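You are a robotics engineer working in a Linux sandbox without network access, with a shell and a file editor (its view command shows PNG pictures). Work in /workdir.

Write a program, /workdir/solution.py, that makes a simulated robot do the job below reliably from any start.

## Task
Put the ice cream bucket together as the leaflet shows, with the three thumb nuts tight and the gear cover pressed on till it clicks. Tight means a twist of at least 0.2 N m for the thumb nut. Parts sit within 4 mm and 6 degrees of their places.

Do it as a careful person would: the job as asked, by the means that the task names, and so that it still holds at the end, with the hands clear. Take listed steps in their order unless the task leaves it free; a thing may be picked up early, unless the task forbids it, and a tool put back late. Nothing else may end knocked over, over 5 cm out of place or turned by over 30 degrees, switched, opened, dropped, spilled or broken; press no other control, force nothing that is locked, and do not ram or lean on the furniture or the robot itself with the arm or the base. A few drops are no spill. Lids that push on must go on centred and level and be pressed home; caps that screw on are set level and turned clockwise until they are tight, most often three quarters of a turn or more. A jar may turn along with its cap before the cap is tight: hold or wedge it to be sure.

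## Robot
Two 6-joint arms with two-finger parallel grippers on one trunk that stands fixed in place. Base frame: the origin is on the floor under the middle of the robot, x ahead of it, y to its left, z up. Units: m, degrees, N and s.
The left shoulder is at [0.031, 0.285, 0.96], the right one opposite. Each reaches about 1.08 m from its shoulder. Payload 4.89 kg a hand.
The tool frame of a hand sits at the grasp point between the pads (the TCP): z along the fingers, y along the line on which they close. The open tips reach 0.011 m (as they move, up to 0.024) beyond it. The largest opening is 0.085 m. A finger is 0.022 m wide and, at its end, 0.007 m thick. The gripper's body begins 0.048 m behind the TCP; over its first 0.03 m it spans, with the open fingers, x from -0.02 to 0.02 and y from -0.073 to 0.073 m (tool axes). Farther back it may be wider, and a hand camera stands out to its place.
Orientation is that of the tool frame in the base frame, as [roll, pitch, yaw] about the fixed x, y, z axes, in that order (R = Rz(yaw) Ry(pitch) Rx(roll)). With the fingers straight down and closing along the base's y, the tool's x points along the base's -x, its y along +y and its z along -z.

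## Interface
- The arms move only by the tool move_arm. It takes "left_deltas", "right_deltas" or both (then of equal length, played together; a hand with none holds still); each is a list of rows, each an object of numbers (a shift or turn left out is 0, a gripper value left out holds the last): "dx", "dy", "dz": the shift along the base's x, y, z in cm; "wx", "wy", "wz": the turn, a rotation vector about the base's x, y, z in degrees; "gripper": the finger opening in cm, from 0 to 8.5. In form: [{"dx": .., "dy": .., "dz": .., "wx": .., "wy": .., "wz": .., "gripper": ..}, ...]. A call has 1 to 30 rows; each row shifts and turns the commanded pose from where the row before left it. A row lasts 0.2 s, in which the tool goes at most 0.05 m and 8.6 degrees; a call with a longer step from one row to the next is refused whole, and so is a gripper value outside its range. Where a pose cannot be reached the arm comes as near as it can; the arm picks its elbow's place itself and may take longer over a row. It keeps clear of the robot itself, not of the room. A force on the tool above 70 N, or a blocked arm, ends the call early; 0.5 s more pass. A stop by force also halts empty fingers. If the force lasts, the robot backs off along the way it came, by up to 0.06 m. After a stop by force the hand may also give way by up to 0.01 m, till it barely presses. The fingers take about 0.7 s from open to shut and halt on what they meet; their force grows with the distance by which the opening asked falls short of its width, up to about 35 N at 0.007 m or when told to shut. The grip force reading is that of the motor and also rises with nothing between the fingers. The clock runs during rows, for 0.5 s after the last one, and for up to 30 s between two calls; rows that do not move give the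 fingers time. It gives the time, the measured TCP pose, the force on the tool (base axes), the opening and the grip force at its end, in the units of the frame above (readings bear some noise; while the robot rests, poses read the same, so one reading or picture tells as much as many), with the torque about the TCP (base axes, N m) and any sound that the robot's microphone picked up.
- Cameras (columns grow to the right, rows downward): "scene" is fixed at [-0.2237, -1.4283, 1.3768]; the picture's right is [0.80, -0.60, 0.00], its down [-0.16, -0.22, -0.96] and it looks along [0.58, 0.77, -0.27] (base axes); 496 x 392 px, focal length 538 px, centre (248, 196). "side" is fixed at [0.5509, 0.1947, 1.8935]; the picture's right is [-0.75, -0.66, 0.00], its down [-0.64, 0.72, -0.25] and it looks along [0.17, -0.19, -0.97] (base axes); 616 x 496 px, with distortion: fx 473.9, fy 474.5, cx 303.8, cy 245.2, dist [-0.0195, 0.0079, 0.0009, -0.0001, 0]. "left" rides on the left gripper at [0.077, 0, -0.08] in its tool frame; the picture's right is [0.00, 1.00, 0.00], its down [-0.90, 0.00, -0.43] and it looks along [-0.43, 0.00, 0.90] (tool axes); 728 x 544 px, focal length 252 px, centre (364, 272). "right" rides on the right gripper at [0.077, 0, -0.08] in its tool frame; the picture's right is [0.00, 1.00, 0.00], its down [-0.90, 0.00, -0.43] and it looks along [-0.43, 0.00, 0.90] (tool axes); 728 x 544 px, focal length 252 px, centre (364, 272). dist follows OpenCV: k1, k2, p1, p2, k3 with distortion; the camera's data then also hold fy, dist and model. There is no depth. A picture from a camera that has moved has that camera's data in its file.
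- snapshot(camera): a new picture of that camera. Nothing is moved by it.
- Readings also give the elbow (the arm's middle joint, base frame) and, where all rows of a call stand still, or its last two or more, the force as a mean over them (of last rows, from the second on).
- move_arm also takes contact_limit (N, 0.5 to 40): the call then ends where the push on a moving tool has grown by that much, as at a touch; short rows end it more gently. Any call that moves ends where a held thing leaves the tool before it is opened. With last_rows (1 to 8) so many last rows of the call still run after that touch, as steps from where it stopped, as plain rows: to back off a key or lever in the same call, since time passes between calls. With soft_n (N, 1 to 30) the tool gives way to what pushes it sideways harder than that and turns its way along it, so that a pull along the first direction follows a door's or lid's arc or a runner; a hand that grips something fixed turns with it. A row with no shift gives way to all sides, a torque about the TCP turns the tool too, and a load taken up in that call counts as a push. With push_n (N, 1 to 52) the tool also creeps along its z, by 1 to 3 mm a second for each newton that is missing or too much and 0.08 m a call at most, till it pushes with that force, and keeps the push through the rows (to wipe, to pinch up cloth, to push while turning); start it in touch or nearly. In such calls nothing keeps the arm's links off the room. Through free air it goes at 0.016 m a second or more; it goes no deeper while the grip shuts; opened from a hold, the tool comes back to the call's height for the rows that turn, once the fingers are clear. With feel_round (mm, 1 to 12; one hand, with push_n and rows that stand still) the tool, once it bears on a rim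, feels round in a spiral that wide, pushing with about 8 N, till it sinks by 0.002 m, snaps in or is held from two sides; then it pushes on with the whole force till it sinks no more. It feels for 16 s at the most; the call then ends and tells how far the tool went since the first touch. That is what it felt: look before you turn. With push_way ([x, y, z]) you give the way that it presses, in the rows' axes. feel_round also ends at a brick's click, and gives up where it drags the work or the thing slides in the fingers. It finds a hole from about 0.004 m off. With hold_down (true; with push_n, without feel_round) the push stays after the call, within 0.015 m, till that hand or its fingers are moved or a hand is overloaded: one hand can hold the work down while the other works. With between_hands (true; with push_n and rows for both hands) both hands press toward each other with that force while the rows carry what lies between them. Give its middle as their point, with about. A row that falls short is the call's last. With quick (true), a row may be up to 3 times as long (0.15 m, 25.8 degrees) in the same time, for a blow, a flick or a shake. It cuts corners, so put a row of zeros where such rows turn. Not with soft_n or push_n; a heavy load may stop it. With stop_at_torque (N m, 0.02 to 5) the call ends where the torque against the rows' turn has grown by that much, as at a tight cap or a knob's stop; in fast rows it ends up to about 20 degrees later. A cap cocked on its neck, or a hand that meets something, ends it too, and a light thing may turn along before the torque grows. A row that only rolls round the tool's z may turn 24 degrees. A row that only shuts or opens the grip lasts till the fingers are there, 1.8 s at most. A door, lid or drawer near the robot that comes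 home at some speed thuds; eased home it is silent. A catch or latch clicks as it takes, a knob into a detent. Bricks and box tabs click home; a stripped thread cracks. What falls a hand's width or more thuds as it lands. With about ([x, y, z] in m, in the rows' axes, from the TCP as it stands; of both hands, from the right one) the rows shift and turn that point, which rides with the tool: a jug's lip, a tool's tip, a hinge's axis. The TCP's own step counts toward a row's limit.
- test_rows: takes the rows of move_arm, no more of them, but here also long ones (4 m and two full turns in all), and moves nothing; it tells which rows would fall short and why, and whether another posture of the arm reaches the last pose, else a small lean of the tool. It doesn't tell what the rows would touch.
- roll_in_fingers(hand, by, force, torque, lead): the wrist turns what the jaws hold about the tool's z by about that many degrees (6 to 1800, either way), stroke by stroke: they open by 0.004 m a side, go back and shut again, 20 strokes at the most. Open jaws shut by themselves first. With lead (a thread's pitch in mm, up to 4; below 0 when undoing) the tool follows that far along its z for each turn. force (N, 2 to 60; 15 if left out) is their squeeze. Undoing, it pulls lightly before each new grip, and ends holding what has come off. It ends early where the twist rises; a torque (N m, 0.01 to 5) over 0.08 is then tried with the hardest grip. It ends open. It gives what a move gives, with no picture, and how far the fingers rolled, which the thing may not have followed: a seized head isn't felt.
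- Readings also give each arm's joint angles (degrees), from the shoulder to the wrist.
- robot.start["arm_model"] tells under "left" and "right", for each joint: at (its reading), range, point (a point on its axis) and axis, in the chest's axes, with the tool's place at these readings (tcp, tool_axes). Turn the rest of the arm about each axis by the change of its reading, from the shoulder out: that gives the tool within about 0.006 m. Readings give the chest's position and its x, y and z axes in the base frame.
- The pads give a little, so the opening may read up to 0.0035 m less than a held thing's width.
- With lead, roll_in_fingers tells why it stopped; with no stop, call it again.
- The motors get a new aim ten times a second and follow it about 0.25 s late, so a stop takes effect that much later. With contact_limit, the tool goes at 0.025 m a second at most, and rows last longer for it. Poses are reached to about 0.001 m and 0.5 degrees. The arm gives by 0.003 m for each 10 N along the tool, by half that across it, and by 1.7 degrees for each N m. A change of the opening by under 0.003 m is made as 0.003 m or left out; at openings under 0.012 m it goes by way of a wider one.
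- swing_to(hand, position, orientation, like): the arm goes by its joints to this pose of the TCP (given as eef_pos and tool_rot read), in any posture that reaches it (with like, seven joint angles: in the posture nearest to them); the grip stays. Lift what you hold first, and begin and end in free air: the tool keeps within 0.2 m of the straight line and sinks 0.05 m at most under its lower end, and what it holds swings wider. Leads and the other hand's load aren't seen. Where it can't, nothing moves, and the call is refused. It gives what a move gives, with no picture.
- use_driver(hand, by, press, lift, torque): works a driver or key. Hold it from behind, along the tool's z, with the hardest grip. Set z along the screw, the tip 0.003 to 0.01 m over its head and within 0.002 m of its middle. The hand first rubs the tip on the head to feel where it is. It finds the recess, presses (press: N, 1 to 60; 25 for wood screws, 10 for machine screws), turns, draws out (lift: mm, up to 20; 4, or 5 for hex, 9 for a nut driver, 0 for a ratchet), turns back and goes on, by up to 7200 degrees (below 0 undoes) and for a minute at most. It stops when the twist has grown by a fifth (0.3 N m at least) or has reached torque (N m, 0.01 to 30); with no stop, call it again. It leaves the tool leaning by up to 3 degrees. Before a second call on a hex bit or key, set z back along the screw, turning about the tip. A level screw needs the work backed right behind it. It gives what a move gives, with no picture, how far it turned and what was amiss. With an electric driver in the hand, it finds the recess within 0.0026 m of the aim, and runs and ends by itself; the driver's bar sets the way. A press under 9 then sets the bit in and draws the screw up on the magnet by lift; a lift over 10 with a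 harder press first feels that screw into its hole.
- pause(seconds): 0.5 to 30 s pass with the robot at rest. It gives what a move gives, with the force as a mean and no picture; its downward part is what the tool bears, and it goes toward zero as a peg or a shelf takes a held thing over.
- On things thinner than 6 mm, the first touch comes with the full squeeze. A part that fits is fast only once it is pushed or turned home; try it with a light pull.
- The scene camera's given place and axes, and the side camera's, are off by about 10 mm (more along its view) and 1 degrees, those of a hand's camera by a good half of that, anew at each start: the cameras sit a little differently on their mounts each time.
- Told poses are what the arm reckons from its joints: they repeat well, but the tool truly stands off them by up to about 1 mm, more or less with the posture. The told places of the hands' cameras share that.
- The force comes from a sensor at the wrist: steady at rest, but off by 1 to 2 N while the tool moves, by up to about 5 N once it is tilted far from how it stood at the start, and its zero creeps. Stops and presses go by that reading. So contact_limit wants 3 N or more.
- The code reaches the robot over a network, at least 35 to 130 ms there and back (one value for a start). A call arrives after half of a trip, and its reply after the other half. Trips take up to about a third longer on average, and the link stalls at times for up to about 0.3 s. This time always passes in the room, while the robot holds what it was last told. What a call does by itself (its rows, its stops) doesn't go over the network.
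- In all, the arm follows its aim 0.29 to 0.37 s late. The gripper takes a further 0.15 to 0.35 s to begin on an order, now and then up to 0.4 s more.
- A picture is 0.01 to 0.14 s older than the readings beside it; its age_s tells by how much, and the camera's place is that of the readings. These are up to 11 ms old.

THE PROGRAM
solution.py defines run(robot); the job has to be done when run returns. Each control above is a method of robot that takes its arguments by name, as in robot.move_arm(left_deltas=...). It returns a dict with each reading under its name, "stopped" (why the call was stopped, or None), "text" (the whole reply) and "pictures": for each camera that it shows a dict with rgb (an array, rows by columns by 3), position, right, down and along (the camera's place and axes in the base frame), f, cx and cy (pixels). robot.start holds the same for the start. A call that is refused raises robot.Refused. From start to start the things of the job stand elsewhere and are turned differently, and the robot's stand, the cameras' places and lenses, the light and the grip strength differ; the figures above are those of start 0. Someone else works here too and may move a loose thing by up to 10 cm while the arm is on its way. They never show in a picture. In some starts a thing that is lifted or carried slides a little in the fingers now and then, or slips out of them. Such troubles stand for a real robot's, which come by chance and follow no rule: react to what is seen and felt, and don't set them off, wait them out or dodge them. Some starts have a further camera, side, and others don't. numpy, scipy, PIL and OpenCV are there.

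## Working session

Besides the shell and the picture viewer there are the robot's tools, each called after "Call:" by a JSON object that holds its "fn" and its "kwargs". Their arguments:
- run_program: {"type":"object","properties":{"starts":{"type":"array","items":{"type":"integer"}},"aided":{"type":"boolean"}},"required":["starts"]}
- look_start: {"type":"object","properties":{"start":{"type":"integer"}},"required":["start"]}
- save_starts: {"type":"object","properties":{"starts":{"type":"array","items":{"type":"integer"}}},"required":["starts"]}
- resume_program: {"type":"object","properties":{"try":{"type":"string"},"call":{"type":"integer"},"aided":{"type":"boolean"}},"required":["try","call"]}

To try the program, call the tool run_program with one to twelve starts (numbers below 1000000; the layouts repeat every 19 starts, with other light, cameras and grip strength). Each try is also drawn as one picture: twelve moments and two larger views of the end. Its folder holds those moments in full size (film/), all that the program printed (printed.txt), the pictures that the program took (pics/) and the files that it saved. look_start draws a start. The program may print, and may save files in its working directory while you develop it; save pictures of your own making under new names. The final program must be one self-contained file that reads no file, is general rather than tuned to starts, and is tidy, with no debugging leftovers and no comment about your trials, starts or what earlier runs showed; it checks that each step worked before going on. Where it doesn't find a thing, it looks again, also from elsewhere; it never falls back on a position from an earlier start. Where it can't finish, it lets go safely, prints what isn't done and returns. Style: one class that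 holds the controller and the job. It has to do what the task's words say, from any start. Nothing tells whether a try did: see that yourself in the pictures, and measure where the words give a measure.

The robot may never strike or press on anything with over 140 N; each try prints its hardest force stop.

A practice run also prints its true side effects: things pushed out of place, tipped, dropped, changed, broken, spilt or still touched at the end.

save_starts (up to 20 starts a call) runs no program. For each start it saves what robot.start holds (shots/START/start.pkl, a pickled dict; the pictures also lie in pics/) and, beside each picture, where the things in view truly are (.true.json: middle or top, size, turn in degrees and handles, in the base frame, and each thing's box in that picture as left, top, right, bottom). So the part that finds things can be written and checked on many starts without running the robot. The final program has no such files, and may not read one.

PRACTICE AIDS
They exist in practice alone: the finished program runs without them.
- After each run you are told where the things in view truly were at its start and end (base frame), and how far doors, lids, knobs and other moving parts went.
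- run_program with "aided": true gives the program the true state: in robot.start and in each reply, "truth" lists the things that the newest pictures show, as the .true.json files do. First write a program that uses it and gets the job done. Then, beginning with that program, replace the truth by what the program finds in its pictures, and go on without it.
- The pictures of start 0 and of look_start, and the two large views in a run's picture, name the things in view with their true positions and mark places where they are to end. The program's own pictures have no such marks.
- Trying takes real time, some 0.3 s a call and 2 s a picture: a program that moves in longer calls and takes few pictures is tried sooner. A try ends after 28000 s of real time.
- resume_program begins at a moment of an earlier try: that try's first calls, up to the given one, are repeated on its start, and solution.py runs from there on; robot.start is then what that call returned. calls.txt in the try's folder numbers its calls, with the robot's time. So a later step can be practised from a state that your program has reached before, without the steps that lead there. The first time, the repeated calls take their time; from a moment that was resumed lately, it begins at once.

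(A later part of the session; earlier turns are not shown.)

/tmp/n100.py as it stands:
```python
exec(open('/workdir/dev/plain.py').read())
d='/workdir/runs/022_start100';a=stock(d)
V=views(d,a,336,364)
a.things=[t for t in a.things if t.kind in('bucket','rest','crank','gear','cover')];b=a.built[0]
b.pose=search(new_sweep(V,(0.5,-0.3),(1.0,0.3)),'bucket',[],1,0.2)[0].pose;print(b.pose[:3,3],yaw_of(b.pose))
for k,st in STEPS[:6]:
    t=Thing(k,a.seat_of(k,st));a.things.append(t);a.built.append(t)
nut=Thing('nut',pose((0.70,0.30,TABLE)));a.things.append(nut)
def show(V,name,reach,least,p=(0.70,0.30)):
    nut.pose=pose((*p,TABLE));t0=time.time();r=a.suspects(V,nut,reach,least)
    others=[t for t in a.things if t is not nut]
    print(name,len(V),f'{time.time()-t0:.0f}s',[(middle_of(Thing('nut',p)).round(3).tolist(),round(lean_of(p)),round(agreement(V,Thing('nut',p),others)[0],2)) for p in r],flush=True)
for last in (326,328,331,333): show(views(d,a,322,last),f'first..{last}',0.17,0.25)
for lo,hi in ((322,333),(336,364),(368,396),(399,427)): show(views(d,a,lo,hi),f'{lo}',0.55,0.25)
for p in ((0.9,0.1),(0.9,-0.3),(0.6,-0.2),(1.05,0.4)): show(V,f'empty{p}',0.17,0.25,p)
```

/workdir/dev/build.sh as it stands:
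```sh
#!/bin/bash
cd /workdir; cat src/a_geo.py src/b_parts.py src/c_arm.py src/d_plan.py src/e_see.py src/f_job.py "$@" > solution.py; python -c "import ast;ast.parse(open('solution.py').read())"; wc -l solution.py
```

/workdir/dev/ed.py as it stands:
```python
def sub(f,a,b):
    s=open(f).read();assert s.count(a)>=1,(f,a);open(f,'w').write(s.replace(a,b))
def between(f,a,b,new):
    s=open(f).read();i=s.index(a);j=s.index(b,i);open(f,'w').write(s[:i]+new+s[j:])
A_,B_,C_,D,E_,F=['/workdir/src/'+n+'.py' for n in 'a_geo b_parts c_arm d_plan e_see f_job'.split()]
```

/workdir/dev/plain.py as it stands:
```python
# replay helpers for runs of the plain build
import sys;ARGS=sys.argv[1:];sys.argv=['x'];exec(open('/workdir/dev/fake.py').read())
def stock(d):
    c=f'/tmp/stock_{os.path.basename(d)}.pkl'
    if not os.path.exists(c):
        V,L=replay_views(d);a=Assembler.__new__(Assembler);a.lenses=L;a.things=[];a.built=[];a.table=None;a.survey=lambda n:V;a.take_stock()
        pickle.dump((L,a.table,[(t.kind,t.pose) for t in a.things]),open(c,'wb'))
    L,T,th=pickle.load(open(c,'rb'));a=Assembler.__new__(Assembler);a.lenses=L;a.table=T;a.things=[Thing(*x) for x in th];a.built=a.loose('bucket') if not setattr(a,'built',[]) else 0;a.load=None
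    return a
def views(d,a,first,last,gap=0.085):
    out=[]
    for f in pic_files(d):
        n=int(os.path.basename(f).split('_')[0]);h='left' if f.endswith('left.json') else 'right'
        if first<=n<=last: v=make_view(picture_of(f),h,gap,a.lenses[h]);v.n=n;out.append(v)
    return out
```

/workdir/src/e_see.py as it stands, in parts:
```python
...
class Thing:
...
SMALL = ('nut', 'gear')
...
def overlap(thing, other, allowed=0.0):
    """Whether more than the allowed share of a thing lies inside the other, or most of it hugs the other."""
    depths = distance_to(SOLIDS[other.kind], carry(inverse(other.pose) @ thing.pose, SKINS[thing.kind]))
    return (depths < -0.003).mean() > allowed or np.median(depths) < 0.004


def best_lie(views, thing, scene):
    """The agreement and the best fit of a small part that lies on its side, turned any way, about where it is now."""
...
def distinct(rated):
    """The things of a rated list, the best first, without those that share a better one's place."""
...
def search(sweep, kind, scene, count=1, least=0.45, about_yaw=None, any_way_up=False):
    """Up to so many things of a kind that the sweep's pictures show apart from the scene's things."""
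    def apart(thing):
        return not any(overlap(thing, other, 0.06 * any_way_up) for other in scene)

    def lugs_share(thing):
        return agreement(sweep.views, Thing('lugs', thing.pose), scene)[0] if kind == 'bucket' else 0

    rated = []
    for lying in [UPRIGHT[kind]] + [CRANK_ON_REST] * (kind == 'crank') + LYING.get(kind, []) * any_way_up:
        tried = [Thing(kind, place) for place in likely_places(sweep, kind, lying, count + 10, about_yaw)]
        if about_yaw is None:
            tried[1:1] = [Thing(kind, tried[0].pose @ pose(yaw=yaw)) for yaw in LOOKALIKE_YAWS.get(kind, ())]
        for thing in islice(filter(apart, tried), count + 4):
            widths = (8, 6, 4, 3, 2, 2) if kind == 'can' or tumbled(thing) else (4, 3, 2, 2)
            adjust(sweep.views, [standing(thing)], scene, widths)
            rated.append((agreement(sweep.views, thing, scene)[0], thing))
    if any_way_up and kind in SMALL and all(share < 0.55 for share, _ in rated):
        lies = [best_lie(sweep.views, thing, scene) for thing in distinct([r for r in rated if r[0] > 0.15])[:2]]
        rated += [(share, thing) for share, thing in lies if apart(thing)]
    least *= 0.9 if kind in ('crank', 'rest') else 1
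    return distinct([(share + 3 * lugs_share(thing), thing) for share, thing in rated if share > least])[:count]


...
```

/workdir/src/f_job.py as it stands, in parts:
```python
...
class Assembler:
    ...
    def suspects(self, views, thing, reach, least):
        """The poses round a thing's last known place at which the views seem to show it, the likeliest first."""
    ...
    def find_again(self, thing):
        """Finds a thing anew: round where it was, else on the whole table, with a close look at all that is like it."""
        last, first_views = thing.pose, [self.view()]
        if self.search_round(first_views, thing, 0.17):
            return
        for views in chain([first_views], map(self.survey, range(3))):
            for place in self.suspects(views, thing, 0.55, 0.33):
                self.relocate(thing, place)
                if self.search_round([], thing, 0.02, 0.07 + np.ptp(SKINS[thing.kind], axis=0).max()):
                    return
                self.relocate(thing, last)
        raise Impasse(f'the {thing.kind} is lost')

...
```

View /workdir/pics/m.png

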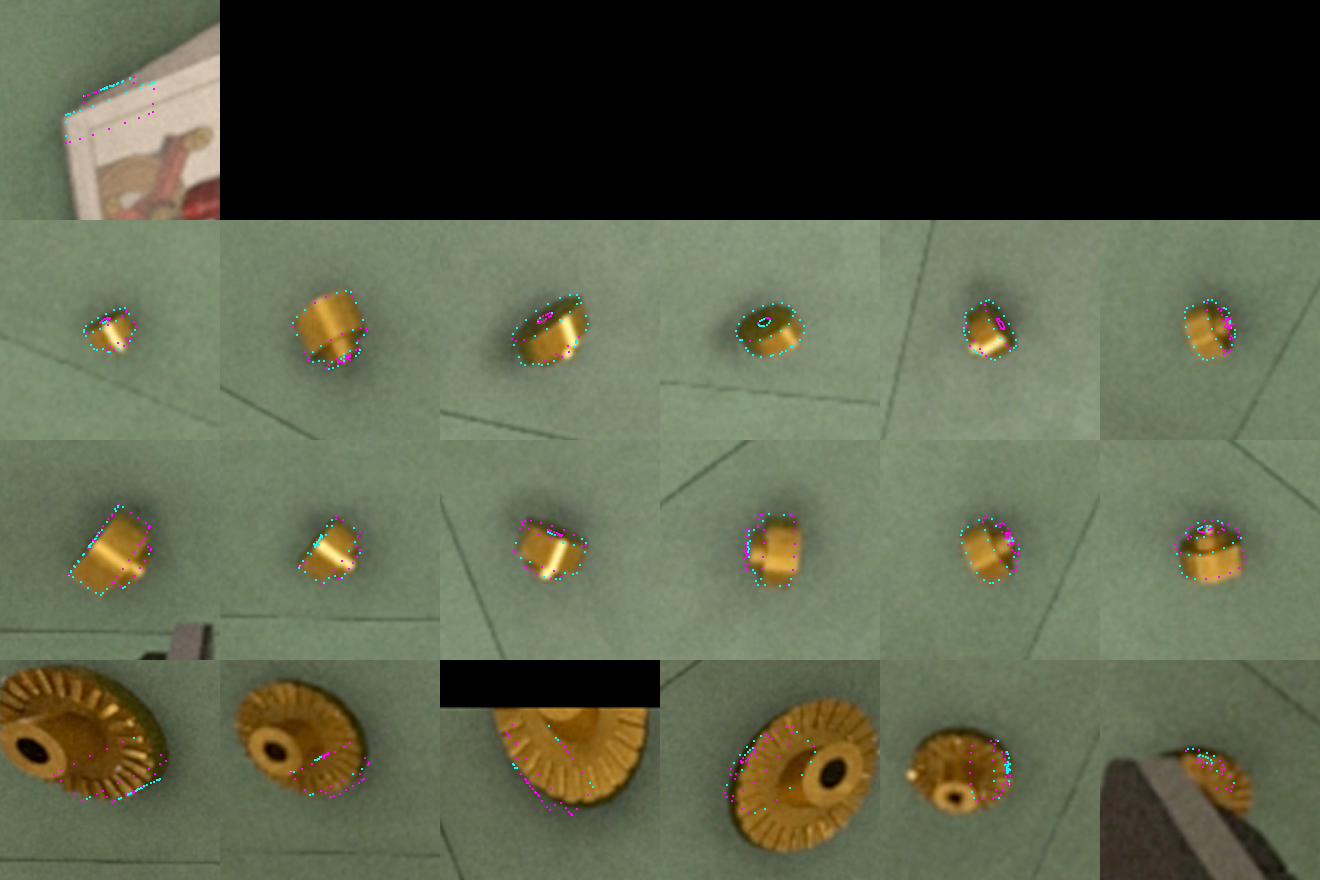

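```bash
cd /workdir; python - <<'E'
exec(open('dev/ed.py').read())
sub(E_,'''    """Whether more than the allowed share of a thing lies inside the other, or most of it hugs the other."""''','''    """Whether more than the allowed share of a thing lies deep inside the other, or much of it in or along it."""''')
sub(E_,"return (depths < -0.003).mean() > allowed or np.median(depths) < 0.004","return (depths < -0.003).mean() > allowed or (depths < 0).mean() > 0.15 or np.median(depths) < 0.004")
between(E_,"    if any_way_up and kind in SMALL","    least *= 0.9","""    if any_way_up and kind in SMALL and len(sweep.views) > 2 and all(share < 0.55 for share, _ in rated):
        spots = distinct([(share, thing) for share, thing in rated if share > 0.15 and apart(thing)])
        lies = [best_lie(sweep.views, thing, scene) for thing in spots[:2]]
        rated += [(share, thing) for share, thing in lies if apart(thing)]
""")
E
python /tmp/n100.py | sed 's/np.float64//g'
```

```text
[ 0.74 -0.04  0.74] -145.977711338973
first..326 3 4s [([0.726, 0.385, 0.753], 91, (0.53))]
first..328 4 5s [([0.725, 0.385, 0.754], 91, (0.45))]
first..331 5 6s [([0.725, 0.385, 0.754], 92, (0.44))]
first..333 6 4s [([0.725, 0.385, 0.753], 92, (0.44)), ([0.716, 0.207, 0.752], 88, (0.34))]
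322 6 4s [([0.725, 0.385, 0.753], 92, (0.44)), ([0.716, 0.207, 0.752], 88, (0.34))]
336 14 4s [([0.725, 0.384, 0.752], 91, (0.59))]
368 14 6s [([1.12, 0.291, 0.753], 87, (0.58)), ([0.725, 0.384, 0.753], 90, (0.55))]
399 14 4s [([0.725, 0.384, 0.752], 92, (0.47))]
empty(0.9, 0.1) 14 1s []
empty(0.9, -0.3) 14 6s []
empty(0.6, -0.2) 14 6s []
empty(1.05, 0.4) 14 1s [([1.112, 0.224, 0.754], 88, (0.31))]
```

```bash
cd /workdir; python - <<'E'
exec(open('dev/ed.py').read())
sub(F,"self.suspects(views, thing, 0.55, 0.33)","self.suspects(views, thing, 0.55, 0.3)")
E
awk 'length>120{print FILENAME": "FNR}' src/*.py; cat dev/t6.py; cat dev/fake2.py | head -40; (python dev/fake.py 20 22 23 24 25 > /tmp/a.txt &  python dev/fake.py 26 27 28 29 33 > /tmp/b.txt; wait); cat /tmp/a.txt /tmp/b.txt | cut -c1-330; echo; cut -c1-60 /tmp/old.txt
```

```text
exec(open('/workdir/dev/lib.py').read())
from multiprocessing import Pool
def err(t,th):
    c=min((x for x in th if x.kind==t.kind),key=lambda x:np.linalg.norm(middle_of(x)-middle_of(t)),default=None)
    if c is None: return -1,0
    return 1000*np.linalg.norm(middle_of(c)-middle_of(t)),(wrap(yaw_of(t.pose)-yaw_of(c.pose),TURNED[t.kind]) if t.kind in TURNED else 0)
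def one(d):
    s=int(d.split('start')[1]);t0=time.process_time();out=[]
    if '011_' in d: L={};V=survey_views(s,L)
    else: V,L=replay_views(d)
    th=true_things(s);lenses=[L[h] for h in HANDS]
    for h in HANDS: find_pads([v for v in V if v.hand==h])
    adjust(V,[],[],(3,2,2),lenses)
    sweep=new_sweep(V,*WORK_AREA);marks=[]
    for kind in ('bucket','frame','can','lid','cover','gear'): marks+=search(sweep,kind,marks,least=0)
    out.append(f'{d} marks '+' '.join('%s %.2f/%.0f/%.0f'%(t.kind[:3],agreement(V,t,marks)[0],*err(t,th)) for t in marks))
    for _ in range(2): adjust(V,[standing(t) for t in marks],marks,(6,5,4,3,2,2),lenses)
    out.append('     after '+' '.join('%s %.2f/%.0f/%.0f'%(t.kind[:3],agreement(V,t,marks)[0],*err(t,th)) for t in marks)+' cpu %.0f'%(time.process_time()-t0))
    sweep=new_sweep(V,*WORK_AREA);things=[]
    for kind,n in dict(bucket=1, frame=1, rest=1, can=1, lid=1, cover=1, dasher=1, gear=1, nut=3, crank=1).items(): things+=search(sweep,kind,things,n)
    adjust(V,[standing(t,3) for t in things],things,(3,2,2,1.5),lenses)
    out.append(f'     {len(things)} '+' '.join('%s %.2f/%.1f/%.0f'%(t.kind[:3],agreement(V,t,things)[0],*err(t,th)) for t in things)+' cpu %.0f'%(time.process_time()-t0))
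    return '\n'.join(out)
if __name__=='__main__':
    cv2.setNumThreads(1)
    with Pool(int(os.environ.get('J',4))) as p:
        for r in p.imap(one,sys.argv[1:]): print(r,flush=True)
import sys;ARGS=sys.argv[1:];sys.argv=['x'];exec(open('/workdir/dev/fake.py').read())
from multiprocessing import Pool
TB=pickle.load(open('/tmp/tables.pkl','rb'));_p=print
class Dry2(Dry):
    def set_down(self,p):
        t=self.load.thing;Dry.set_down(self,p);l=lean_of(t.pose);self.log.append('L%.0f'%l);m=middle_of(t)
        if 35<l<50: t.pose=pose((*m[:2],TABLE))@UPRIGHT[t.kind]
        elif t.kind=='gear' and 80<l<100: t.pose=pose((*m[:2],TABLE),np.degrees(np.arctan2(t.pose[1,2],t.pose[0,2])))@LYING['gear'][1]
    def install(self,kind,stud):
        if kind!=self.kind:
            t=self.loose(kind)[0];t.pose=self.seat_of(kind,stud);self.built.append(t);return
        if kind=='nut' and stud!=STUDS[2]:
            t=self.loose(kind)[-1];t.pose=self.seat_of(kind,stud);self.built.append(t);return
        t=min(self.loose(kind), key=lambda thing: np.linalg.norm((thing.pose - self.seat_of(kind,stud))[:3, 3]));m=middle_of(t);g=np.random.default_rng(self.seed)
        while True:
            k=g.integers(len(LYING[kind]));t.pose=pose((*(m[:2]+g.uniform(-.09,.09,2)-(0.03,0)),TABLE),g.uniform(0,360))@LYING[kind][k]
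            if on_map(self.table,self.table.inside,middle_of(t))>0.02 and on_map(self.table,self.table.apart,skin_now(t)).min()>0.01 and all(distance_to(SOLIDS[o.kind],carry(inverse(o.pose)@t.pose,SKINS[kind])).min()>0 and not overlap(t,o) for o in self.things if o is not t): break
        self.log=['L%.0f@(%.2f %.2f) top %.0f |'%(lean_of(t.pose),*middle_of(t)[:2],np.degrees(np.arctan2(t.pose[1,2],t.pose[0,2])))];self.t0=time.time()
        Dry.install(self,kind,stud);raise StopIteration
def one(a):
    global print
    kind,seed=a;s=STARTS[seed%10];D=Dry2(s,TB[s]);D.kind=kind;D.seed=seed;print=lambda *a:D.log.append('['+' '.join(map(str,a))[:45]+']') if 'fitted'not in str(a[0])[-7:] else None
    try: D.work();ok='FAIL'
    except StopIteration: ok='ok'
    return f'{kind} {seed} {ok} {time.time()-D.t0:.0f}s '+' '.join(D.log)[:330]
if __name__=='__main__':
    lo,hi=map(int,ARGS[:2])
    with Pool(2) as p:
        for r in p.imap(one,[(k,i) for k in ARGS[2:] for i in range(lo,hi)]): _p(r,flush=True)
20 12s rows 1721 nut:l0 >(0.68 0.25) bucket:r0 pull(-0.10 0.04)->(0.69 -0.02) can:r30 >(0.87 -0.15) can:r0 dasher:r0 lid:r0 frame:l0 nut:l0 nut:l0 nut:l0 gear:l0 crank:r0 (5 views) cover:r0
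22 11s rows 1671 bucket:r0 pull(-0.06 0.02)->(0.72 -0.08) can:r30 >(0.92 -0.25) can:r0 dasher:r30 >(0.90 -0.20) dasher:r0 lid:r0 frame:l0 nut:l0 nut:l0 nut:r0 gear:l0 crank:r29 (4 views) cover:r0
23 12s rows 1982 nut:l0 >(0.73 0.18) nut:l0 >(0.73 0.43) nut:r10 >(0.80 -0.35) bucket:r0 pull(-0.12 -0.08)->(0.73 -0.05) can:r50 >(0.80 -0.35) can:r0 dasher:r0 lid:r0 frame:l0 nut:r0 nut:r0 nut:l0 gear:l0 crank:r0 (5 views) cover:r0
24 8s rows 1637 bucket:r0 pull(-0.04 0.06)->(0.74 -0.04) can:r40 >(0.90 -0.20) can:r0 dasher:r0 lid:r0 frame:l0 nut:r0 nut:l0 nut:l0 gear:l0 crank:r0 (5 views) cover:r0
25 8s rows 1813 nut:l0 >(0.73 0.25) nut:l0 >(0.75 0.13) bucket:r0 pull(-0.10 0.08)->(0.75 -0.06) can:r0 dasher:r0 lid:r10 frame:l0 nut:r0 nut:l0 nut:l0 gear:l0 crank:r0 (5 views) cover:r0
26 11s rows 1780 nut:l0 >(0.73 0.15) bucket:r0 pull(-0.14 0.02)->(0.69 -0.03) can:r0 dasher:r0 lid:r40 >(0.95 -0.35) lid:r0 frame:l0 nut:l0 nut:l0 nut:l0 gear:l0 crank:r29 (5 views) cover:r0
27 11s rows 1892 crank:r29 >(0.92 -0.60) nut:l0 >(0.73 0.13) bucket:r0 pull(-0.12 0.00)->(0.74 -0.06) can:r40 >(0.80 -0.25) can:r0 dasher:r0 lid:r0 frame:l0 nut:r0 nut:l0 nut:l0 gear:l0 crank:r29 (5 views) cover:r0
28 9s rows 1845 crank:r29 >(0.64 -0.55) nut:l0 >(0.73 0.15) bucket:r0 pull(-0.12 -0.04)->(0.73 -0.07) can:r20 dasher:r0 lid:r10 frame:l0 nut:l0 nut:l0 nut:r0 gear:l0 crank:r29 (5 views) cover:r0
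29 8s rows 1797 crank:r19 >(0.68 -0.52) nut:l0 >(0.70 0.35) bucket:r0 pull(-0.14 0.00)->(0.70 -0.01) can:r0 dasher:r0 lid:r0 frame:l0 nut:l0 nut:l0 nut:l0 gear:l0 crank:r29 (5 views) cover:r0
33 10s rows 1621 can:r10 dasher:r0 lid:r0 frame:l0 nut:l20 >(0.90 0.10) nut:l0 nut:l0 nut:r0 gear:l0 crank:r0 (5 views) cover:r0

20 rows 1721 nut:l0 >(0.68 0.25) bucket:r0 pull(-0.10 0.04)-
22 rows 1671 bucket:r0 pull(-0.06 0.02)->(0.72 -0.08) can:r3
23 rows 1982 nut:l0 >(0.73 0.18) nut:l0 >(0.73 0.43) nut:r10
24 rows 1637 bucket:r0 pull(-0.04 0.06)->(0.74 -0.04) can:r4
25 rows 1813 nut:l0 >(0.73 0.25) nut:l0 >(0.75 0.13) bucket:
26 rows 1780 nut:l0 >(0.73 0.15) bucket:r0 pull(-0.14 0.02)-
27 rows 1892 crank:r29 >(0.92 -0.60) nut:l0 >(0.73 0.13) buc
28 rows 1845 crank:r29 >(0.64 -0.55) nut:l0 >(0.73 0.15) buc
29 rows 1797 crank:r19 >(0.68 -0.52) nut:l0 >(0.70 0.35) buc
33 rows 1621 can:r10 dasher:r0 lid:r0 frame:l0 nut:l20 >(0.9
```

```bash
cd /workdir; sed -i 's/^class Dry2(Dry):/class Done(BaseException): pass\nclass Dry2(Dry):/; s/StopIteration/Done/g' dev/fake2.py; (time python dev/fake2.py 0 12 nut gear dasher can lid crank cover) > /tmp/f2.txt 2>&1; grep -c ' ok ' /tmp/f2.txt; grep -v ' ok ' /tmp/f2.txt | cut -c1-260
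```

```text
Still running in the background as job /tmp/bash_jobs.1000/274ca35b1b80 (pid 10055).
```

```bash
cat /tmp/bash_jobs.1000/274ca35b1b80/stdout; sort -t' ' -k4 -n -r /tmp/f2.txt | head -12 | cut -c1-250
```

```text
75
dasher 1 FAIL 38s L90@(1.08 -0.17) top -18 | [the dasher is out of reach. Not done: dasher,]
dasher 2 FAIL 34s L90@(0.85 -0.13) top 33 | dasher:r31 >(0.73 -0.50) [there is no clear way for the arm; trying aga] [the dasher is out of reach. Not done: dasher,]
dasher 11 FAIL 41s L90@(1.00 -0.09) top 10 | [the dasher is out of reach. Not done: dasher,]
can 0 FAIL 51s L90@(1.06 -0.24) top 15 | [the can is out of reach. Not done: can, dashe]
can 2 FAIL 48s L90@(1.05 -0.35) top -67 | [the can is out of reach. Not done: can, dashe]
can 4 FAIL 48s L90@(1.01 -0.35) top -9 | [the can is out of reach. Not done: can, dashe]
can 10 FAIL 52s L90@(1.12 -0.25) top -62 | [the can is out of reach. Not done: can, dashe]
lid 4 FAIL 36s L90@(1.03 -0.54) top -9 | [the lid is out of reach. Not done: lid, frame]
crank 2 FAIL 32s L87@(0.74 -0.30) top -99 | [the crank is out of reach. Not done: crank, c]

real	14m6.944s
user	27m49.314s
sys	0m5.669s
can 6 ok 106s L90@(1.07 -0.27) top 133 | dasher:r0 >(0.90 -0.40) L0 frame:l0 >(0.83 0.34) L0 nut:l0 >(0.93 0.20) L0 bucket:l0 pull(0.00 0.16)->(0.74 0.10) can:r70
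can 8 ok 60s L90@(0.88 -0.21) top 115 | frame:l0 >(0.90 0.42) L0 nut:l0 >(0.68 0.50) L0 bucket:l0 pull(0.06 0.20)->(0.76 0.19) can:r60 >(0.75 -0.10) L0 can:l0
can 10 FAIL 52s L90@(1.12 -0.25) top -62 | [the can is out of reach. Not done: can, dashe]
can 0 FAIL 51s L90@(1.06 -0.24) top 15 | [the can is out of reach. Not done: can, dashe]
can 4 FAIL 48s L90@(1.01 -0.35) top -9 | [the can is out of reach. Not done: can, dashe]
can 2 FAIL 48s L90@(1.05 -0.35) top -67 | [the can is out of reach. Not done: can, dashe]
dasher 11 FAIL 41s L90@(1.00 -0.09) top 10 | [the dasher is out of reach. Not done: dasher,]
dasher 1 FAIL 38s L90@(1.08 -0.17) top -18 | [the dasher is out of reach. Not done: dasher,]
lid 4 FAIL 36s L90@(1.03 -0.54) top -9 | [the lid is out of reach. Not done: lid, frame]
nut 11 ok 34s L180@(0.71 0.21) top 133 | nut:l50 >(0.72 0.18) L90 nut:l10 >(0.73 0.18) L90 nut:l40 >(0.73 0.18) L0 nut:r0
dasher 2 FAIL 34s L90@(0.85 -0.13) top 33 | dasher:r31 >(0.73 -0.50) [there is no clear way for the arm; trying aga] [the dasher is out of reach. Not done: dasher,]
can 1 ok 33s L90@(1.11 -0.29) top 152 | crank:r29 >(0.83 -0.55) L29 can:r63 >(0.93 -0.30) L0 can:r0
```

```bash
cd /workdir; time J=2 python dev/t6.py runs/022_start10[0-7] | grep -v marks | grep -v after; dev/build.sh; cp solution.py dev/solution_v2.py; python -m pyflakes solution.py 2>&1 | head
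```

```text
     12 buc 0.66/1.0/0 fra 0.76/1.7/-0 res 0.76/-1.0/0 can 0.77/2.2/0 lid 0.88/1.9/0 cov 0.89/1.9/0 das 0.74/0.9/-0 gea 0.70/2.5/0 nut 0.80/2.6/0 nut 0.78/2.7/0 nut 0.73/2.3/0 cra 0.62/0.8/-0 cpu 27
     12 buc 0.80/1.4/-0 fra 0.70/0.6/-0 res 0.75/0.9/-0 can 0.81/0.1/0 lid 0.91/0.8/0 cov 0.87/0.1/0 das 0.78/0.4/0 gea 0.83/1.6/0 nut 0.76/1.1/0 nut 0.69/0.8/0 nut 0.62/0.5/0 cra 0.66/0.7/-0 cpu 27
     12 buc 0.67/1.5/0 fra 0.82/2.9/0 res 0.77/1.0/0 can 0.82/1.1/0 lid 0.91/0.3/0 cov 0.83/1.4/0 das 0.77/0.5/-1 gea 0.82/1.9/0 nut 0.90/2.3/0 nut 0.71/2.3/0 nut 0.66/2.4/0 cra 0.53/1.7/0 cpu 26
     12 buc 0.71/1.3/-0 fra 0.70/2.0/-0 res 0.80/0.8/0 can 0.83/0.3/0 lid 0.88/0.3/0 cov 0.87/0.3/0 das 0.81/0.5/-0 gea 0.80/2.3/0 nut 0.82/1.7/0 nut 0.75/2.5/0 nut 0.58/1.2/0 cra 0.60/0.6/-0 cpu 26
     12 buc 0.73/0.6/-1 fra 0.77/1.2/0 res 0.75/0.8/-0 can 0.78/0.3/0 lid 0.91/0.5/0 cov 0.76/0.5/0 das 0.73/1.0/0 gea 0.87/1.6/0 nut 0.78/1.6/0 nut 0.73/1.6/0 nut 0.68/0.9/0 cra 0.55/0.6/-1 cpu 26
     12 buc 0.77/1.2/0 fra 0.72/1.6/-0 res 0.72/0.3/0 can 0.77/0.9/0 lid 0.86/1.0/0 cov 0.86/0.5/0 das 0.71/0.4/0 gea 0.81/0.4/0 nut 0.83/0.6/0 nut 0.78/0.6/0 nut 0.69/0.2/0 cra 0.64/1.0/0 cpu 26
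     12 buc 0.59/0.9/1 fra 0.80/1.9/-0 res 0.67/1.8/0 can 0.74/2.2/0 lid 0.91/3.0/0 cov 0.85/1.6/0 das 0.60/1.4/0 gea 0.84/0.9/0 nut 0.88/1.6/0 nut 0.79/1.0/0 nut 0.73/0.7/0 cra 0.53/1.1/1 cpu 26
     12 buc 0.73/0.6/-0 fra 0.80/1.4/-0 res 0.71/0.4/0 can 0.82/1.9/0 lid 0.95/1.3/0 cov 0.65/0.9/0 das 0.69/0.4/0 gea 0.83/2.2/0 nut 0.85/2.1/0 nut 0.82/1.8/0 nut 0.83/1.6/0 cra 0.65/1.5/0 cpu 26
1888 solution.py
python3.13: No module named pyflakes
real	1m46.542s
user	3m27.734s
sys	0m1.839s
```

Call:
{"fn": "run_program", "kwargs": {"starts": [112,113,114,115,116,117,118,119,120,121,122,123]}}

```text
start 112: the program ran to its end; ended at 1234 s after 389 calls; force stops 0; side effects: none; picture: runs/023_start112/film.png
truly, at the start (base frame, m): ice cream bucket middle [0.784, -0.03, 0.827], turned -8.0 degrees; cream can middle [1.006, -0.236, 0.797], turned 35.0 degrees; dasher middle [0.814, -0.301, 0.822], turned -102.0 degrees; can lid middle [0.963, -0.41, 0.754], turned -24.0 degrees; gear frame middle [0.842, 0.283, 0.763], turned 103.0 degrees; crown gear middle [0.643, 0.22, 0.751], turned -41.0 degrees; bucket crank middle [0.656, -0.399, 0.802], turned -72.0 degrees; gear cover middle [0.779, -0.418, 0.773], turned 62.0 degrees; thumb nut middle [0.701, -0.269, 0.748], turned -145.0 degrees; thumb nut middle [0.613, 0.014, 0.748], turned -138.0 degrees; thumb nut middle [0.608, 0.293, 0.748], turned -44.0 degrees; crank rest middle [0.646, -0.37, 0.792], turned -72.0 degrees
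truly, at the end (base frame, m): ice cream bucket middle [0.687, -0.029, 0.827], turned -7.0 degrees; cream can middle [0.699, -0.031, 0.813], turned 59.0 degrees; dasher middle [0.7, -0.032, 0.842], turned -7.0 degrees; can lid middle [0.699, -0.031, 0.875], turned -1.0 degrees; gear frame middle [0.694, -0.03, 0.915], turned -7.0 degrees; crown gear middle [0.699, -0.031, 0.915], turned -64.0 degrees; bucket crank middle [0.801, -0.043, 0.896], turned -7.0 degrees; gear cover middle [0.699, -0.031, 0.937], turned -7.0 degrees; thumb nut middle [0.587, -0.016, 0.912], turned -154.0 degrees; thumb nut middle [0.742, 0.075, 0.912], turned 148.0 degrees; thumb nut middle [0.715, -0.142, 0.912], turned -111.0 degrees; crank rest middle [0.646, -0.37, 0.792], turned -72.0 degrees
can fitted
dasher fitted
lid fitted
frame fitted
nut fitted
nut fitted
nut fitted
gear fitted
crank fitted
cover fitted

start 113: the program ran to its end; ended at 1147 s after 382 calls; force stops 0; side effects: none; picture: runs/023_start113/film.png
truly, at the start (base frame, m): ice cream bucket middle [0.836, -0.089, 0.827], turned -100.0 degrees; cream can middle [1.017, -0.325, 0.797], turned 22.0 degrees; dasher middle [0.876, -0.33, 0.822], turned -154.0 degrees; can lid middle [0.964, -0.5, 0.754], turned -53.0 degrees; gear frame middle [0.846, 0.286, 0.763], turned -2.0 degrees; crown gear middle [0.662, 0.414, 0.751], turned 144.0 degrees; bucket crank middle [0.645, -0.484, 0.802], turned -113.0 degrees; gear cover middle [0.802, -0.489, 0.773], turned 119.0 degrees; thumb nut middle [0.646, 0.284, 0.748], turned 113.0 degrees; thumb nut middle [0.779, 0.108, 0.748], turned -36.0 degrees; thumb nut middle [0.71, 0.114, 0.748], turned 84.0 degrees; crank rest middle [0.658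, -0.455, 0.792], turned -113.0 degrees
truly, at the end (base frame, m): ice cream bucket middle [0.742, -0.043, 0.827], turned -97.0 degrees; cream can middle [0.74, -0.057, 0.813], turned 45.0 degrees; dasher middle [0.742, -0.056, 0.843], turned -97.0 degrees; can lid middle [0.741, -0.056, 0.875], turned -15.0 degrees; gear frame middle [0.743, -0.051, 0.915], turned -97.0 degrees; crown gear middle [0.742, -0.056, 0.915], turned 107.0 degrees; bucket crank middle [0.731, -0.156, 0.896], turned -97.0 degrees; gear cover middle [0.742, -0.056, 0.937], turned -98.0 degrees; thumb nut middle [0.629, -0.072, 0.912], turned 80.0 degrees; thumb nut middle [0.846, -0.097, 0.912], turned -8.0 degrees; thumb nut middle [0.754, 0.057, 0.912], turned 62.0 degrees; crank rest middle [0.658, -0.455, 0.792], turned -113.0 degrees
can fitted
dasher fitted
lid fitted
frame fitted
nut fitted
nut fitted
the nut slipped out of the fingers; trying again
nut fitted
gear fitted
crank fitted
cover fitted

start 114: the program ran to its end; ended at 1282 s after 424 calls; force stops 0; side effects: none; picture: runs/023_start114/film.png
truly, at the start (base frame, m): ice cream bucket middle [0.802, -0.027, 0.827], turned -86.0 degrees; cream can middle [0.972, -0.258, 0.797], turned 86.0 degrees; dasher middle [0.814, -0.256, 0.822], turned -167.0 degrees; can lid middle [1.03, -0.455, 0.754], turned -57.0 degrees; gear frame middle [0.855, 0.244, 0.763], turned -92.0 degrees; crown gear middle [0.649, 0.295, 0.751], turned -29.0 degrees; bucket crank middle [0.663, -0.405, 0.802], turned -100.0 degrees; gear cover middle [0.787, -0.459, 0.773], turned -41.0 degrees; thumb nut middle [0.633, 0.027, 0.748], turned 9.0 degrees; thumb nut middle [0.634, 0.111, 0.748], turned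 32.0 degrees; thumb nut middle [0.641, 0.426, 0.748], turned 74.0 degrees; crank rest middle [0.668, -0.374, 0.792], turned -100.0 degrees
truly, at the end (base frame, m): ice cream bucket middle [0.685, -0.12, 0.827], turned -84.0 degrees; cream can middle [0.686, -0.133, 0.813], turned 122.0 degrees; dasher middle [0.685, -0.133, 0.842], turned -84.0 degrees; can lid middle [0.686, -0.133, 0.875], turned -37.0 degrees; gear frame middle [0.685, -0.127, 0.915], turned -84.0 degrees; crown gear middle [0.686, -0.133, 0.915], turned -68.0 degrees; bucket crank middle [0.695, -0.235, 0.896], turned -85.0 degrees; gear cover middle [0.686, -0.132, 0.937], turned -85.0 degrees; thumb nut middle [0.798, -0.151, 0.912], turned 61.0 degrees; thumb nut middle [0.675, -0.02, 0.912], turned -7.0 degrees; thumb nut middle [0.58, -0.172, 0.912], turned -10.0 degrees; crank rest middle [0.668, -0.374, 0.792], turned -100.0 degrees
can fitted
dasher fitted
lid fitted
frame fitted
nut fitted
nut fitted
nut fitted
gear fitted
crank fitted
cover fitted

start 115: the program ran to its end; ended at 1191 s after 391 calls; force stops 0; side effects: none; picture: runs/023_start115/film.png
truly, at the start (base frame, m): ice cream bucket middle [0.801, -0.056, 0.827], turned -179.0 degrees; cream can middle [1.063, -0.201, 0.797], turned 156.0 degrees; dasher middle [0.839, -0.302, 0.822], turned -145.0 degrees; can lid middle [0.869, -0.465, 0.754], turned 166.0 degrees; gear frame middle [0.856, 0.214, 0.763], turned -92.0 degrees; crown gear middle [0.668, 0.368, 0.751], turned -53.0 degrees; bucket crank middle [0.631, -0.427, 0.802], turned -96.0 degrees; gear cover middle [0.605, -0.178, 0.773], turned -19.0 degrees; thumb nut middle [0.824, 0.455, 0.748], turned -174.0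 degrees; thumb nut middle [0.652, 0.176, 0.748], turned -38.0 degrees; thumb nut middle [0.604, 0.021, 0.748], turned -19.0 degrees; crank rest middle [0.634, -0.395, 0.792], turned -96.0 degrees
truly, at the end (base frame, m): ice cream bucket middle [0.706, -0.018, 0.827], turned -179.0 degrees; cream can middle [0.694, -0.019, 0.813], turned 175.0 degrees; dasher middle [0.694, -0.018, 0.842], turned -179.0 degrees; can lid middle [0.694, -0.018, 0.875], turned -162.0 degrees; gear frame middle [0.699, -0.019, 0.915], turned -179.0 degrees; crown gear middle [0.694, -0.019, 0.915], turned -82.0 degrees; bucket crank middle [0.592, -0.021, 0.896], turned -178.0 degrees; gear cover middle [0.694, -0.019, 0.937], turned -178.0 degrees; thumb nut middle [0.662, 0.091, 0.912], turned 123.0 degrees; thumb nut middle [0.667, -0.128, 0.912], turned -102.0 degrees; thumb nut middle [0.806, -0.015, 0.912], turned -50.0 degrees; crank rest middle [0.636, -0.395, 0.792], turned -96.0 degrees
can fitted
dasher fitted
lid fitted
frame fitted
nut fitted
nut fitted
nut fitted
gear fitted
crank fitted
cover fitted

start 116: the program ran to its end; ended at 1256 s after 429 calls; force stops 0; side effects: none; picture: runs/023_start116/film.png
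truly, at the start (base frame, m): ice cream bucket middle [0.724, -0.104, 0.827], turned -94.0 degrees; cream can middle [0.953, -0.277, 0.797], turned 33.0 degrees; dasher middle [0.779, -0.322, 0.822], turned -146.0 degrees; can lid middle [0.987, -0.469, 0.754], turned -100.0 degrees; gear frame middle [0.831, 0.21, 0.763], turned 0.0 degrees; crown gear middle [0.636, 0.424, 0.751], turned -76.0 degrees; bucket crank middle [0.639, -0.418, 0.802], turned -91.0 degrees; gear cover middle [0.75, -0.491, 0.773], turned -43.0 degrees; thumb nut middle [0.618, 0.211, 0.748], turned 128.0 degrees; thumb nut middle [0.719, 0.048, 0.748], turned -174.0 degrees; thumb nut middle [0.823, 0.375, 0.748], turned 123.0 degrees; crank rest middle [0.64, -0.387, 0.792], turned -91.0 degrees
truly, at the end (base frame, m): ice cream bucket middle [0.682, -0.099, 0.827], turned -94.0 degrees; cream can middle [0.682, -0.111, 0.813], turned 44.0 degrees; dasher middle [0.681, -0.112, 0.842], turned -94.0 degrees; can lid middle [0.681, -0.111, 0.875], turned -74.0 degrees; gear frame middle [0.681, -0.106, 0.915], turned -94.0 degrees; crown gear middle [0.68, -0.112, 0.915], turned -122.0 degrees; bucket crank middle [0.674, -0.214, 0.896], turned -94.0 degrees; gear cover middle [0.681, -0.111, 0.937], turned -94.0 degrees; thumb nut middle [0.689, 0.002, 0.912], turned 80.0 degrees; thumb nut middle [0.789, -0.148, 0.912], turned -149.0 degrees; thumb nut middle [0.571, -0.132, 0.912], turned 65.0 degrees; crank rest middle [0.64, -0.387, 0.792], turned -91.0 degrees
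can fitted
dasher fitted
lid fitted
frame fitted
nut fitted
nut fitted
nut fitted
gear fitted
crank fitted
cover fitted

start 117: the program ran to its end; ended at 1284 s after 405 calls; force stops 0; side effects: none; picture: runs/023_start117/film.png
truly, at the start (base frame, m): ice cream bucket middle [0.77, -0.097, 0.827], turned -28.0 degrees; cream can middle [1.056, -0.253, 0.797], turned 118.0 degrees; dasher middle [1.026, -0.104, 0.822], turned -92.0 degrees; can lid middle [0.923, -0.47, 0.754], turned 105.0 degrees; gear frame middle [0.915, 0.258, 0.763], turned -93.0 degrees; crown gear middle [0.718, 0.353, 0.751], turned -148.0 degrees; bucket crank middle [0.792, -0.38, 0.766], turned -88.0 degrees; gear cover middle [0.75, -0.577, 0.773], turned -42.0 degrees; thumb nut middle [0.752, 0.136, 0.748], turned 81.0 degrees; thumb nut middle [0.706, 0.189, 0.748], turned 17.0 degrees; thumb nut middle [0.657, 0.19, 0.748], turned -172.0 degrees; crank rest middle [0.703, -0.411, 0.792], turned -90.0 degrees
truly, at the end (base frame, m): ice cream bucket middle [0.729, -0.061, 0.827], turned -30.0 degrees; cream can middle [0.738, -0.068, 0.813], turned 135.0 degrees; dasher middle [0.739, -0.068, 0.843], turned -30.0 degrees; can lid middle [0.738, -0.068, 0.875], turned 149.0 degrees; gear frame middle [0.735, -0.065, 0.915], turned -30.0 degrees; crown gear middle [0.74, -0.068, 0.915], turned -179.0 degrees; bucket crank middle [0.827, -0.119, 0.896], turned -30.0 degrees; gear cover middle [0.739, -0.068, 0.937], turned -30.0 degrees; thumb nut middle [0.819, 0.012, 0.912], turned 51.0 degrees; thumb nut middle [0.71, -0.177, 0.912], turned -29.0 degrees; thumb nut middle [0.642, -0.011, 0.912], turned 141.0 degrees; crank rest middle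 [0.703, -0.411, 0.792], turned -90.0 degrees
can fitted
dasher fitted
the lid does not lie as it did; trying again
lid fitted
frame fitted
nut fitted
nut fitted
nut fitted
gear fitted
crank fitted
cover fitted

start 118: the program ran to its end; ended at 582 s after 256 calls; force stops 0; side effects: none; picture: runs/023_start118/film.png
truly, at the start (base frame, m): ice cream bucket middle [0.861, 0.031, 0.827], turned 176.0 degrees; cream can middle [1.127, -0.313, 0.797], turned -169.0 degrees; dasher middle [0.913, -0.191, 0.822], turned 0.0 degrees; can lid middle [0.843, -0.476, 0.754], turned -16.0 degrees; gear frame middle [0.823, 0.311, 0.763], turned -84.0 degrees; crown gear middle [0.679, 0.518, 0.751], turned -121.0 degrees; bucket crank middle [0.705, -0.279, 0.802], turned -111.0 degrees; gear cover middle [0.926, -0.294, 0.773], turned -167.0 degrees; thumb nut middle [0.698, 0.035, 0.748], turned -179.0 degrees; thumb nut middle [0.678, 0.095, 0.748], turned -45.0 degrees; thumb nut middle [0.659, -0.06, 0.748], turned -179.0 degrees; crank rest middle [0.716, -0.25, 0.792], turned -111.0 degrees
truly, at the end (base frame, m): ice cream bucket middle [0.747, -0.053, 0.827], turned 174.0 degrees; cream can middle [0.775, -0.375, 0.814], turned 172.0 degrees; dasher middle [0.913, -0.191, 0.822], turned 0.0 degrees; can lid middle [0.843, -0.476, 0.754], turned -16.0 degrees; gear frame middle [0.823, 0.311, 0.763], turned -84.0 degrees; crown gear middle [0.679, 0.518, 0.751], turned -121.0 degrees; bucket crank middle [0.705, -0.279, 0.802], turned -111.0 degrees; gear cover middle [0.926, -0.294, 0.773], turned -167.0 degrees; thumb nut middle [0.7, 0.2, 0.748], turned -179.0 degrees; thumb nut middle [0.727, 0.133, 0.748], turned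 -56.0 degrees; thumb nut middle [0.775, -0.375, 0.748], turned 151.0 degrees
the nut is not where it was; trying again
the can met something on its way down; trying again
the can is lost. Not done: can, dasher, lid, frame, nut, nut, nut, gear, crank, cover

start 119: the program ran to its end; ended at 1154 s after 371 calls; force stops 0; side effects: none; picture: runs/023_start119/film.png
truly, at the start (base frame, m): ice cream bucket middle [0.786, -0.09, 0.827], turned -146.0 degrees; cream can middle [1.093, -0.221, 0.797], turned 69.0 degrees; dasher middle [0.805, -0.321, 0.822], turned -82.0 degrees; can lid middle [0.945, -0.477, 0.754], turned -46.0 degrees; gear frame middle [0.879, 0.259, 0.763], turned -177.0 degrees; crown gear middle [0.701, 0.194, 0.751], turned -120.0 degrees; bucket crank middle [0.699, -0.444, 0.802], turned -86.0 degrees; gear cover middle [0.745, -0.591, 0.773], turned 179.0 degrees; thumb nut middle [0.703, 0.433, 0.748], turned 36.0 degrees; thumb nut middle [0.662, 0.264, 0.748], turned -23.0 degrees; thumb nut middle [0.837, 0.428, 0.748], turned -120.0 degrees; crank rest middle [0.697, -0.413, 0.792], turned -86.0 degrees
truly, at the end (base frame, m): ice cream bucket middle [0.746, -0.032, 0.827], turned -147.0 degrees; cream can middle [0.735, -0.039, 0.813], turned 65.0 degrees; dasher middle [0.736, -0.038, 0.842], turned -147.0 degrees; can lid middle [0.735, -0.039, 0.875], turned -13.0 degrees; gear frame middle [0.741, -0.036, 0.915], turned -147.0 degrees; crown gear middle [0.736, -0.038, 0.915], turned -132.0 degrees; bucket crank middle [0.651, -0.094, 0.896], turned -147.0 degrees; gear cover middle [0.737, -0.039, 0.937], turned -147.0 degrees; thumb nut middle [0.652, 0.037, 0.912], turned -38.0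 degrees; thumb nut middle [0.771, -0.146, 0.912], turned -96.0 degrees; thumb nut middle [0.83, 0.023, 0.912], turned -177.0 degrees; crank rest middle [0.697, -0.413, 0.792], turned -86.0 degrees
can fitted
the dasher is not where it was; trying again
dasher fitted
lid fitted
frame fitted
nut fitted
nut fitted
nut fitted
gear fitted
crank fitted
cover fitted

start 120: the program ran to its end; ended at 1309 s after 448 calls; force stops 0; side effects: none; picture: runs/023_start120/film.png
truly, at the start (base frame, m): ice cream bucket middle [0.847, -0.126, 0.827], turned -88.0 degrees; cream can middle [0.963, -0.351, 0.797], turned -81.0 degrees; dasher middle [0.721, -0.321, 0.822], turned 169.0 degrees; can lid middle [0.979, -0.546, 0.754], turned 114.0 degrees; gear frame middle [0.899, 0.147, 0.763], turned -11.0 degrees; crown gear middle [0.758, 0.36, 0.751], turned 54.0 degrees; bucket crank middle [0.68, -0.498, 0.802], turned -90.0 degrees; gear cover middle [0.79, -0.56, 0.773], turned 110.0 degrees; thumb nut middle [0.705, 0.029, 0.748], turned -88.0 degrees; thumb nut middle [0.664, -0.053, 0.748], turned 105.0 degrees; thumb nut middle [0.722, 0.173, 0.748], turned -117.0 degrees; crank rest middle [0.68, -0.467, 0.792], turned -90.0 degrees
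truly, at the end (base frame, m): ice cream bucket middle [0.732, -0.051, 0.827], turned -90.0 degrees; cream can middle [0.732, -0.063, 0.813], turned -51.0 degrees; dasher middle [0.733, -0.064, 0.843], turned -95.0 degrees; can lid middle [0.732, -0.063, 0.875], turned 144.0 degrees; gear frame middle [0.733, -0.059, 0.915], turned -90.0 degrees; crown gear middle [0.734, -0.064, 0.915], turned 16.0 degrees; bucket crank middle [0.732, -0.166, 0.896], turned -90.0 degrees; gear cover middle [0.733, -0.064, 0.937], turned -91.0 degrees; thumb nut middle [0.733, 0.05, 0.912], turned -124.0 degrees; thumb nut middle [0.623, -0.092, 0.912], turned 55.0 degrees; thumb nut middle [0.841, -0.093, 0.912], turned -179.0 degrees; crank rest middle [0.68, -0.467, 0.792], turned -90.0 degrees
the nut is not where it was; trying again
can fitted
dasher fitted
lid fitted
frame fitted
nut fitted
nut fitted
nut fitted
the gear slipped out of the fingers; trying again
gear fitted
crank fitted
cover fitted

start 121: the program ran to its end; ended at 1302 s after 443 calls; force stops 0; side effects: none; picture: runs/023_start121/film.png
truly, at the start (base frame, m): ice cream bucket middle [0.817, -0.054, 0.827], turned 0.0 degrees; cream can middle [0.875, -0.344, 0.797], turned 86.0 degrees; dasher middle [0.741, -0.343, 0.822], turned -75.0 degrees; can lid middle [1.112, -0.413, 0.754], turned -95.0 degrees; gear frame middle [0.835, 0.247, 0.763], turned 74.0 degrees; crown gear middle [0.631, 0.24, 0.751], turned -113.0 degrees; bucket crank middle [0.982, -0.224, 0.766], turned 2.0 degrees; gear cover middle [0.789, -0.482, 0.773], turned 37.0 degrees; thumb nut middle [0.663, 0.023, 0.748], turned 173.0 degrees; thumb nut middle [0.648, 0.133, 0.748], turned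 -98.0 degrees; thumb nut middle [0.651, 0.362, 0.748], turned -122.0 degrees; crank rest middle [0.653, -0.461, 0.792], turned -90.0 degrees
truly, at the end (base frame, m): ice cream bucket middle [0.677, -0.037, 0.827], turned -1.0 degrees; cream can middle [0.689, -0.037, 0.813], turned 115.0 degrees; dasher middle [0.688, -0.036, 0.842], turned -1.0 degrees; can lid middle [0.688, -0.037, 0.875], turned -82.0 degrees; gear frame middle [0.683, -0.036, 0.915], turned -1.0 degrees; crown gear middle [0.688, -0.037, 0.915], turned -146.0 degrees; bucket crank middle [0.791, -0.038, 0.896], turned 0.0 degrees; gear cover middle [0.688, -0.036, 0.937], turned -1.0 degrees; thumb nut middle [0.576, -0.035, 0.912], turned 126.0 degrees; thumb nut middle [0.72, 0.071, 0.912], turned -135.0 degrees; thumb nut middle [0.716, -0.147, 0.912], turned 161.0 degrees; crank rest middle [0.653, -0.461, 0.792], turned -90.0 degrees
can fitted
dasher fitted
lid fitted
the frame does not lie as it did; trying again
the frame does not sit right; trying again
frame fitted
nut fitted
nut fitted
nut fitted
gear fitted
crank fitted
cover fitted

start 122: the program ran to its end; ended at 1354 s after 464 calls; force stops 0; side effects: none; picture: runs/023_start122/film.png
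truly, at the start (base frame, m): ice cream bucket middle [0.859, -0.045, 0.827], turned -101.0 degrees; cream can middle [1.098, -0.243, 0.797], turned -156.0 degrees; dasher middle [0.927, -0.28, 0.822], turned 131.0 degrees; can lid middle [0.835, -0.518, 0.754], turned -4.0 degrees; gear frame middle [0.839, 0.247, 0.763], turned -89.0 degrees; crown gear middle [0.664, 0.349, 0.751], turned 89.0 degrees; bucket crank middle [0.661, -0.199, 0.766], turned 75.0 degrees; gear cover middle [0.803, -0.372, 0.773], turned -103.0 degrees; thumb nut middle [0.683, 0.038, 0.748], turned 1.0 degrees; thumb nut middle [0.722, 0.485, 0.748], turned -106.0 degrees; thumb nut middle [0.721, 0.427, 0.748], turned -22.0 degrees; crank rest middle [0.703, -0.361, 0.792], turned -90.0 degrees
truly, at the end (base frame, m): ice cream bucket middle [0.745, -0.039, 0.827], turned -102.0 degrees; cream can middle [0.743, -0.051, 0.813], turned -116.0 degrees; dasher middle [0.742, -0.052, 0.842], turned 78.0 degrees; can lid middle [0.742, -0.052, 0.875], turned 29.0 degrees; gear frame middle [0.743, -0.047, 0.915], turned -102.0 degrees; crown gear middle [0.742, -0.052, 0.915], turned 63.0 degrees; bucket crank middle [0.72, -0.152, 0.896], turned -102.0 degrees; gear cover middle [0.742, -0.052, 0.937], turned -101.0 degrees; thumb nut middle [0.843, -0.102, 0.912], turned -28.0 degrees; thumb nut middle [0.629, -0.057, 0.912], turned 166.0 degrees; thumb nut middle [0.766, 0.059, 0.912], turned -76.0 degrees; crank rest middle [0.703, -0.361, 0.792], turned -90.0 degrees
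can fitted
dasher fitted
lid fitted
the frame does not sit right; trying again
frame fitted
nut fitted
nut fitted
nut fitted
gear fitted
crank fitted
cover fitted

start 123: the program ran to its end; ended at 1254 s after 422 calls; force stops 0; side effects: none; picture: runs/023_start123/film.png
truly, at the start (base frame, m): ice cream bucket middle [0.833, -0.028, 0.827], turned -1.0 degrees; cream can middle [1.02, -0.301, 0.797], turned -151.0 degrees; dasher middle [0.77, -0.286, 0.822], turned -51.0 degrees; can lid middle [0.99, -0.461, 0.754], turned 46.0 degrees; gear frame middle [0.813, 0.262, 0.763], turned 96.0 degrees; crown gear middle [0.663, 0.444, 0.751], turned 9.0 degrees; bucket crank middle [0.662, -0.14, 0.766], turned 92.0 degrees; gear cover middle [0.801, -0.453, 0.773], turned 34.0 degrees; thumb nut middle [0.645, 0.073, 0.748], turned -171.0 degrees; thumb nut middle [0.651, 0.012, 0.748], turned -86.0 degrees; thumb nut middle [0.639, 0.13, 0.748], turned 84.0 degrees; crank rest middle [0.653, -0.361, 0.792], turned -90.0 degrees
truly, at the end (base frame, m): ice cream bucket middle [0.714, -0.063, 0.827], turned 2.0 degrees; cream can middle [0.726, -0.064, 0.813], turned -133.0 degrees; dasher middle [0.726, -0.063, 0.843], turned 1.0 degrees; can lid middle [0.726, -0.064, 0.875], turned 78.0 degrees; gear frame middle [0.721, -0.063, 0.915], turned 2.0 degrees; crown gear middle [0.727, -0.062, 0.915], turned -49.0 degrees; bucket crank middle [0.829, -0.06, 0.896], turned 1.0 degrees; gear cover middle [0.727, -0.063, 0.937], turned 2.0 degrees; thumb nut middle [0.613, -0.066, 0.912], turned -151.0 degrees; thumb nut middle [0.752, 0.047, 0.912], turned -113.0 degrees; thumb nut middle [0.758, -0.171, 0.912], turned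 23.0 degrees; crank rest middle [0.653, -0.361, 0.792], turned -90.0 degrees
can fitted
dasher fitted
lid fitted
frame fitted
nut fitted
nut fitted
nut fitted
the gear slipped out of the fingers; trying again
gear fitted
crank fitted
cover fitted
```

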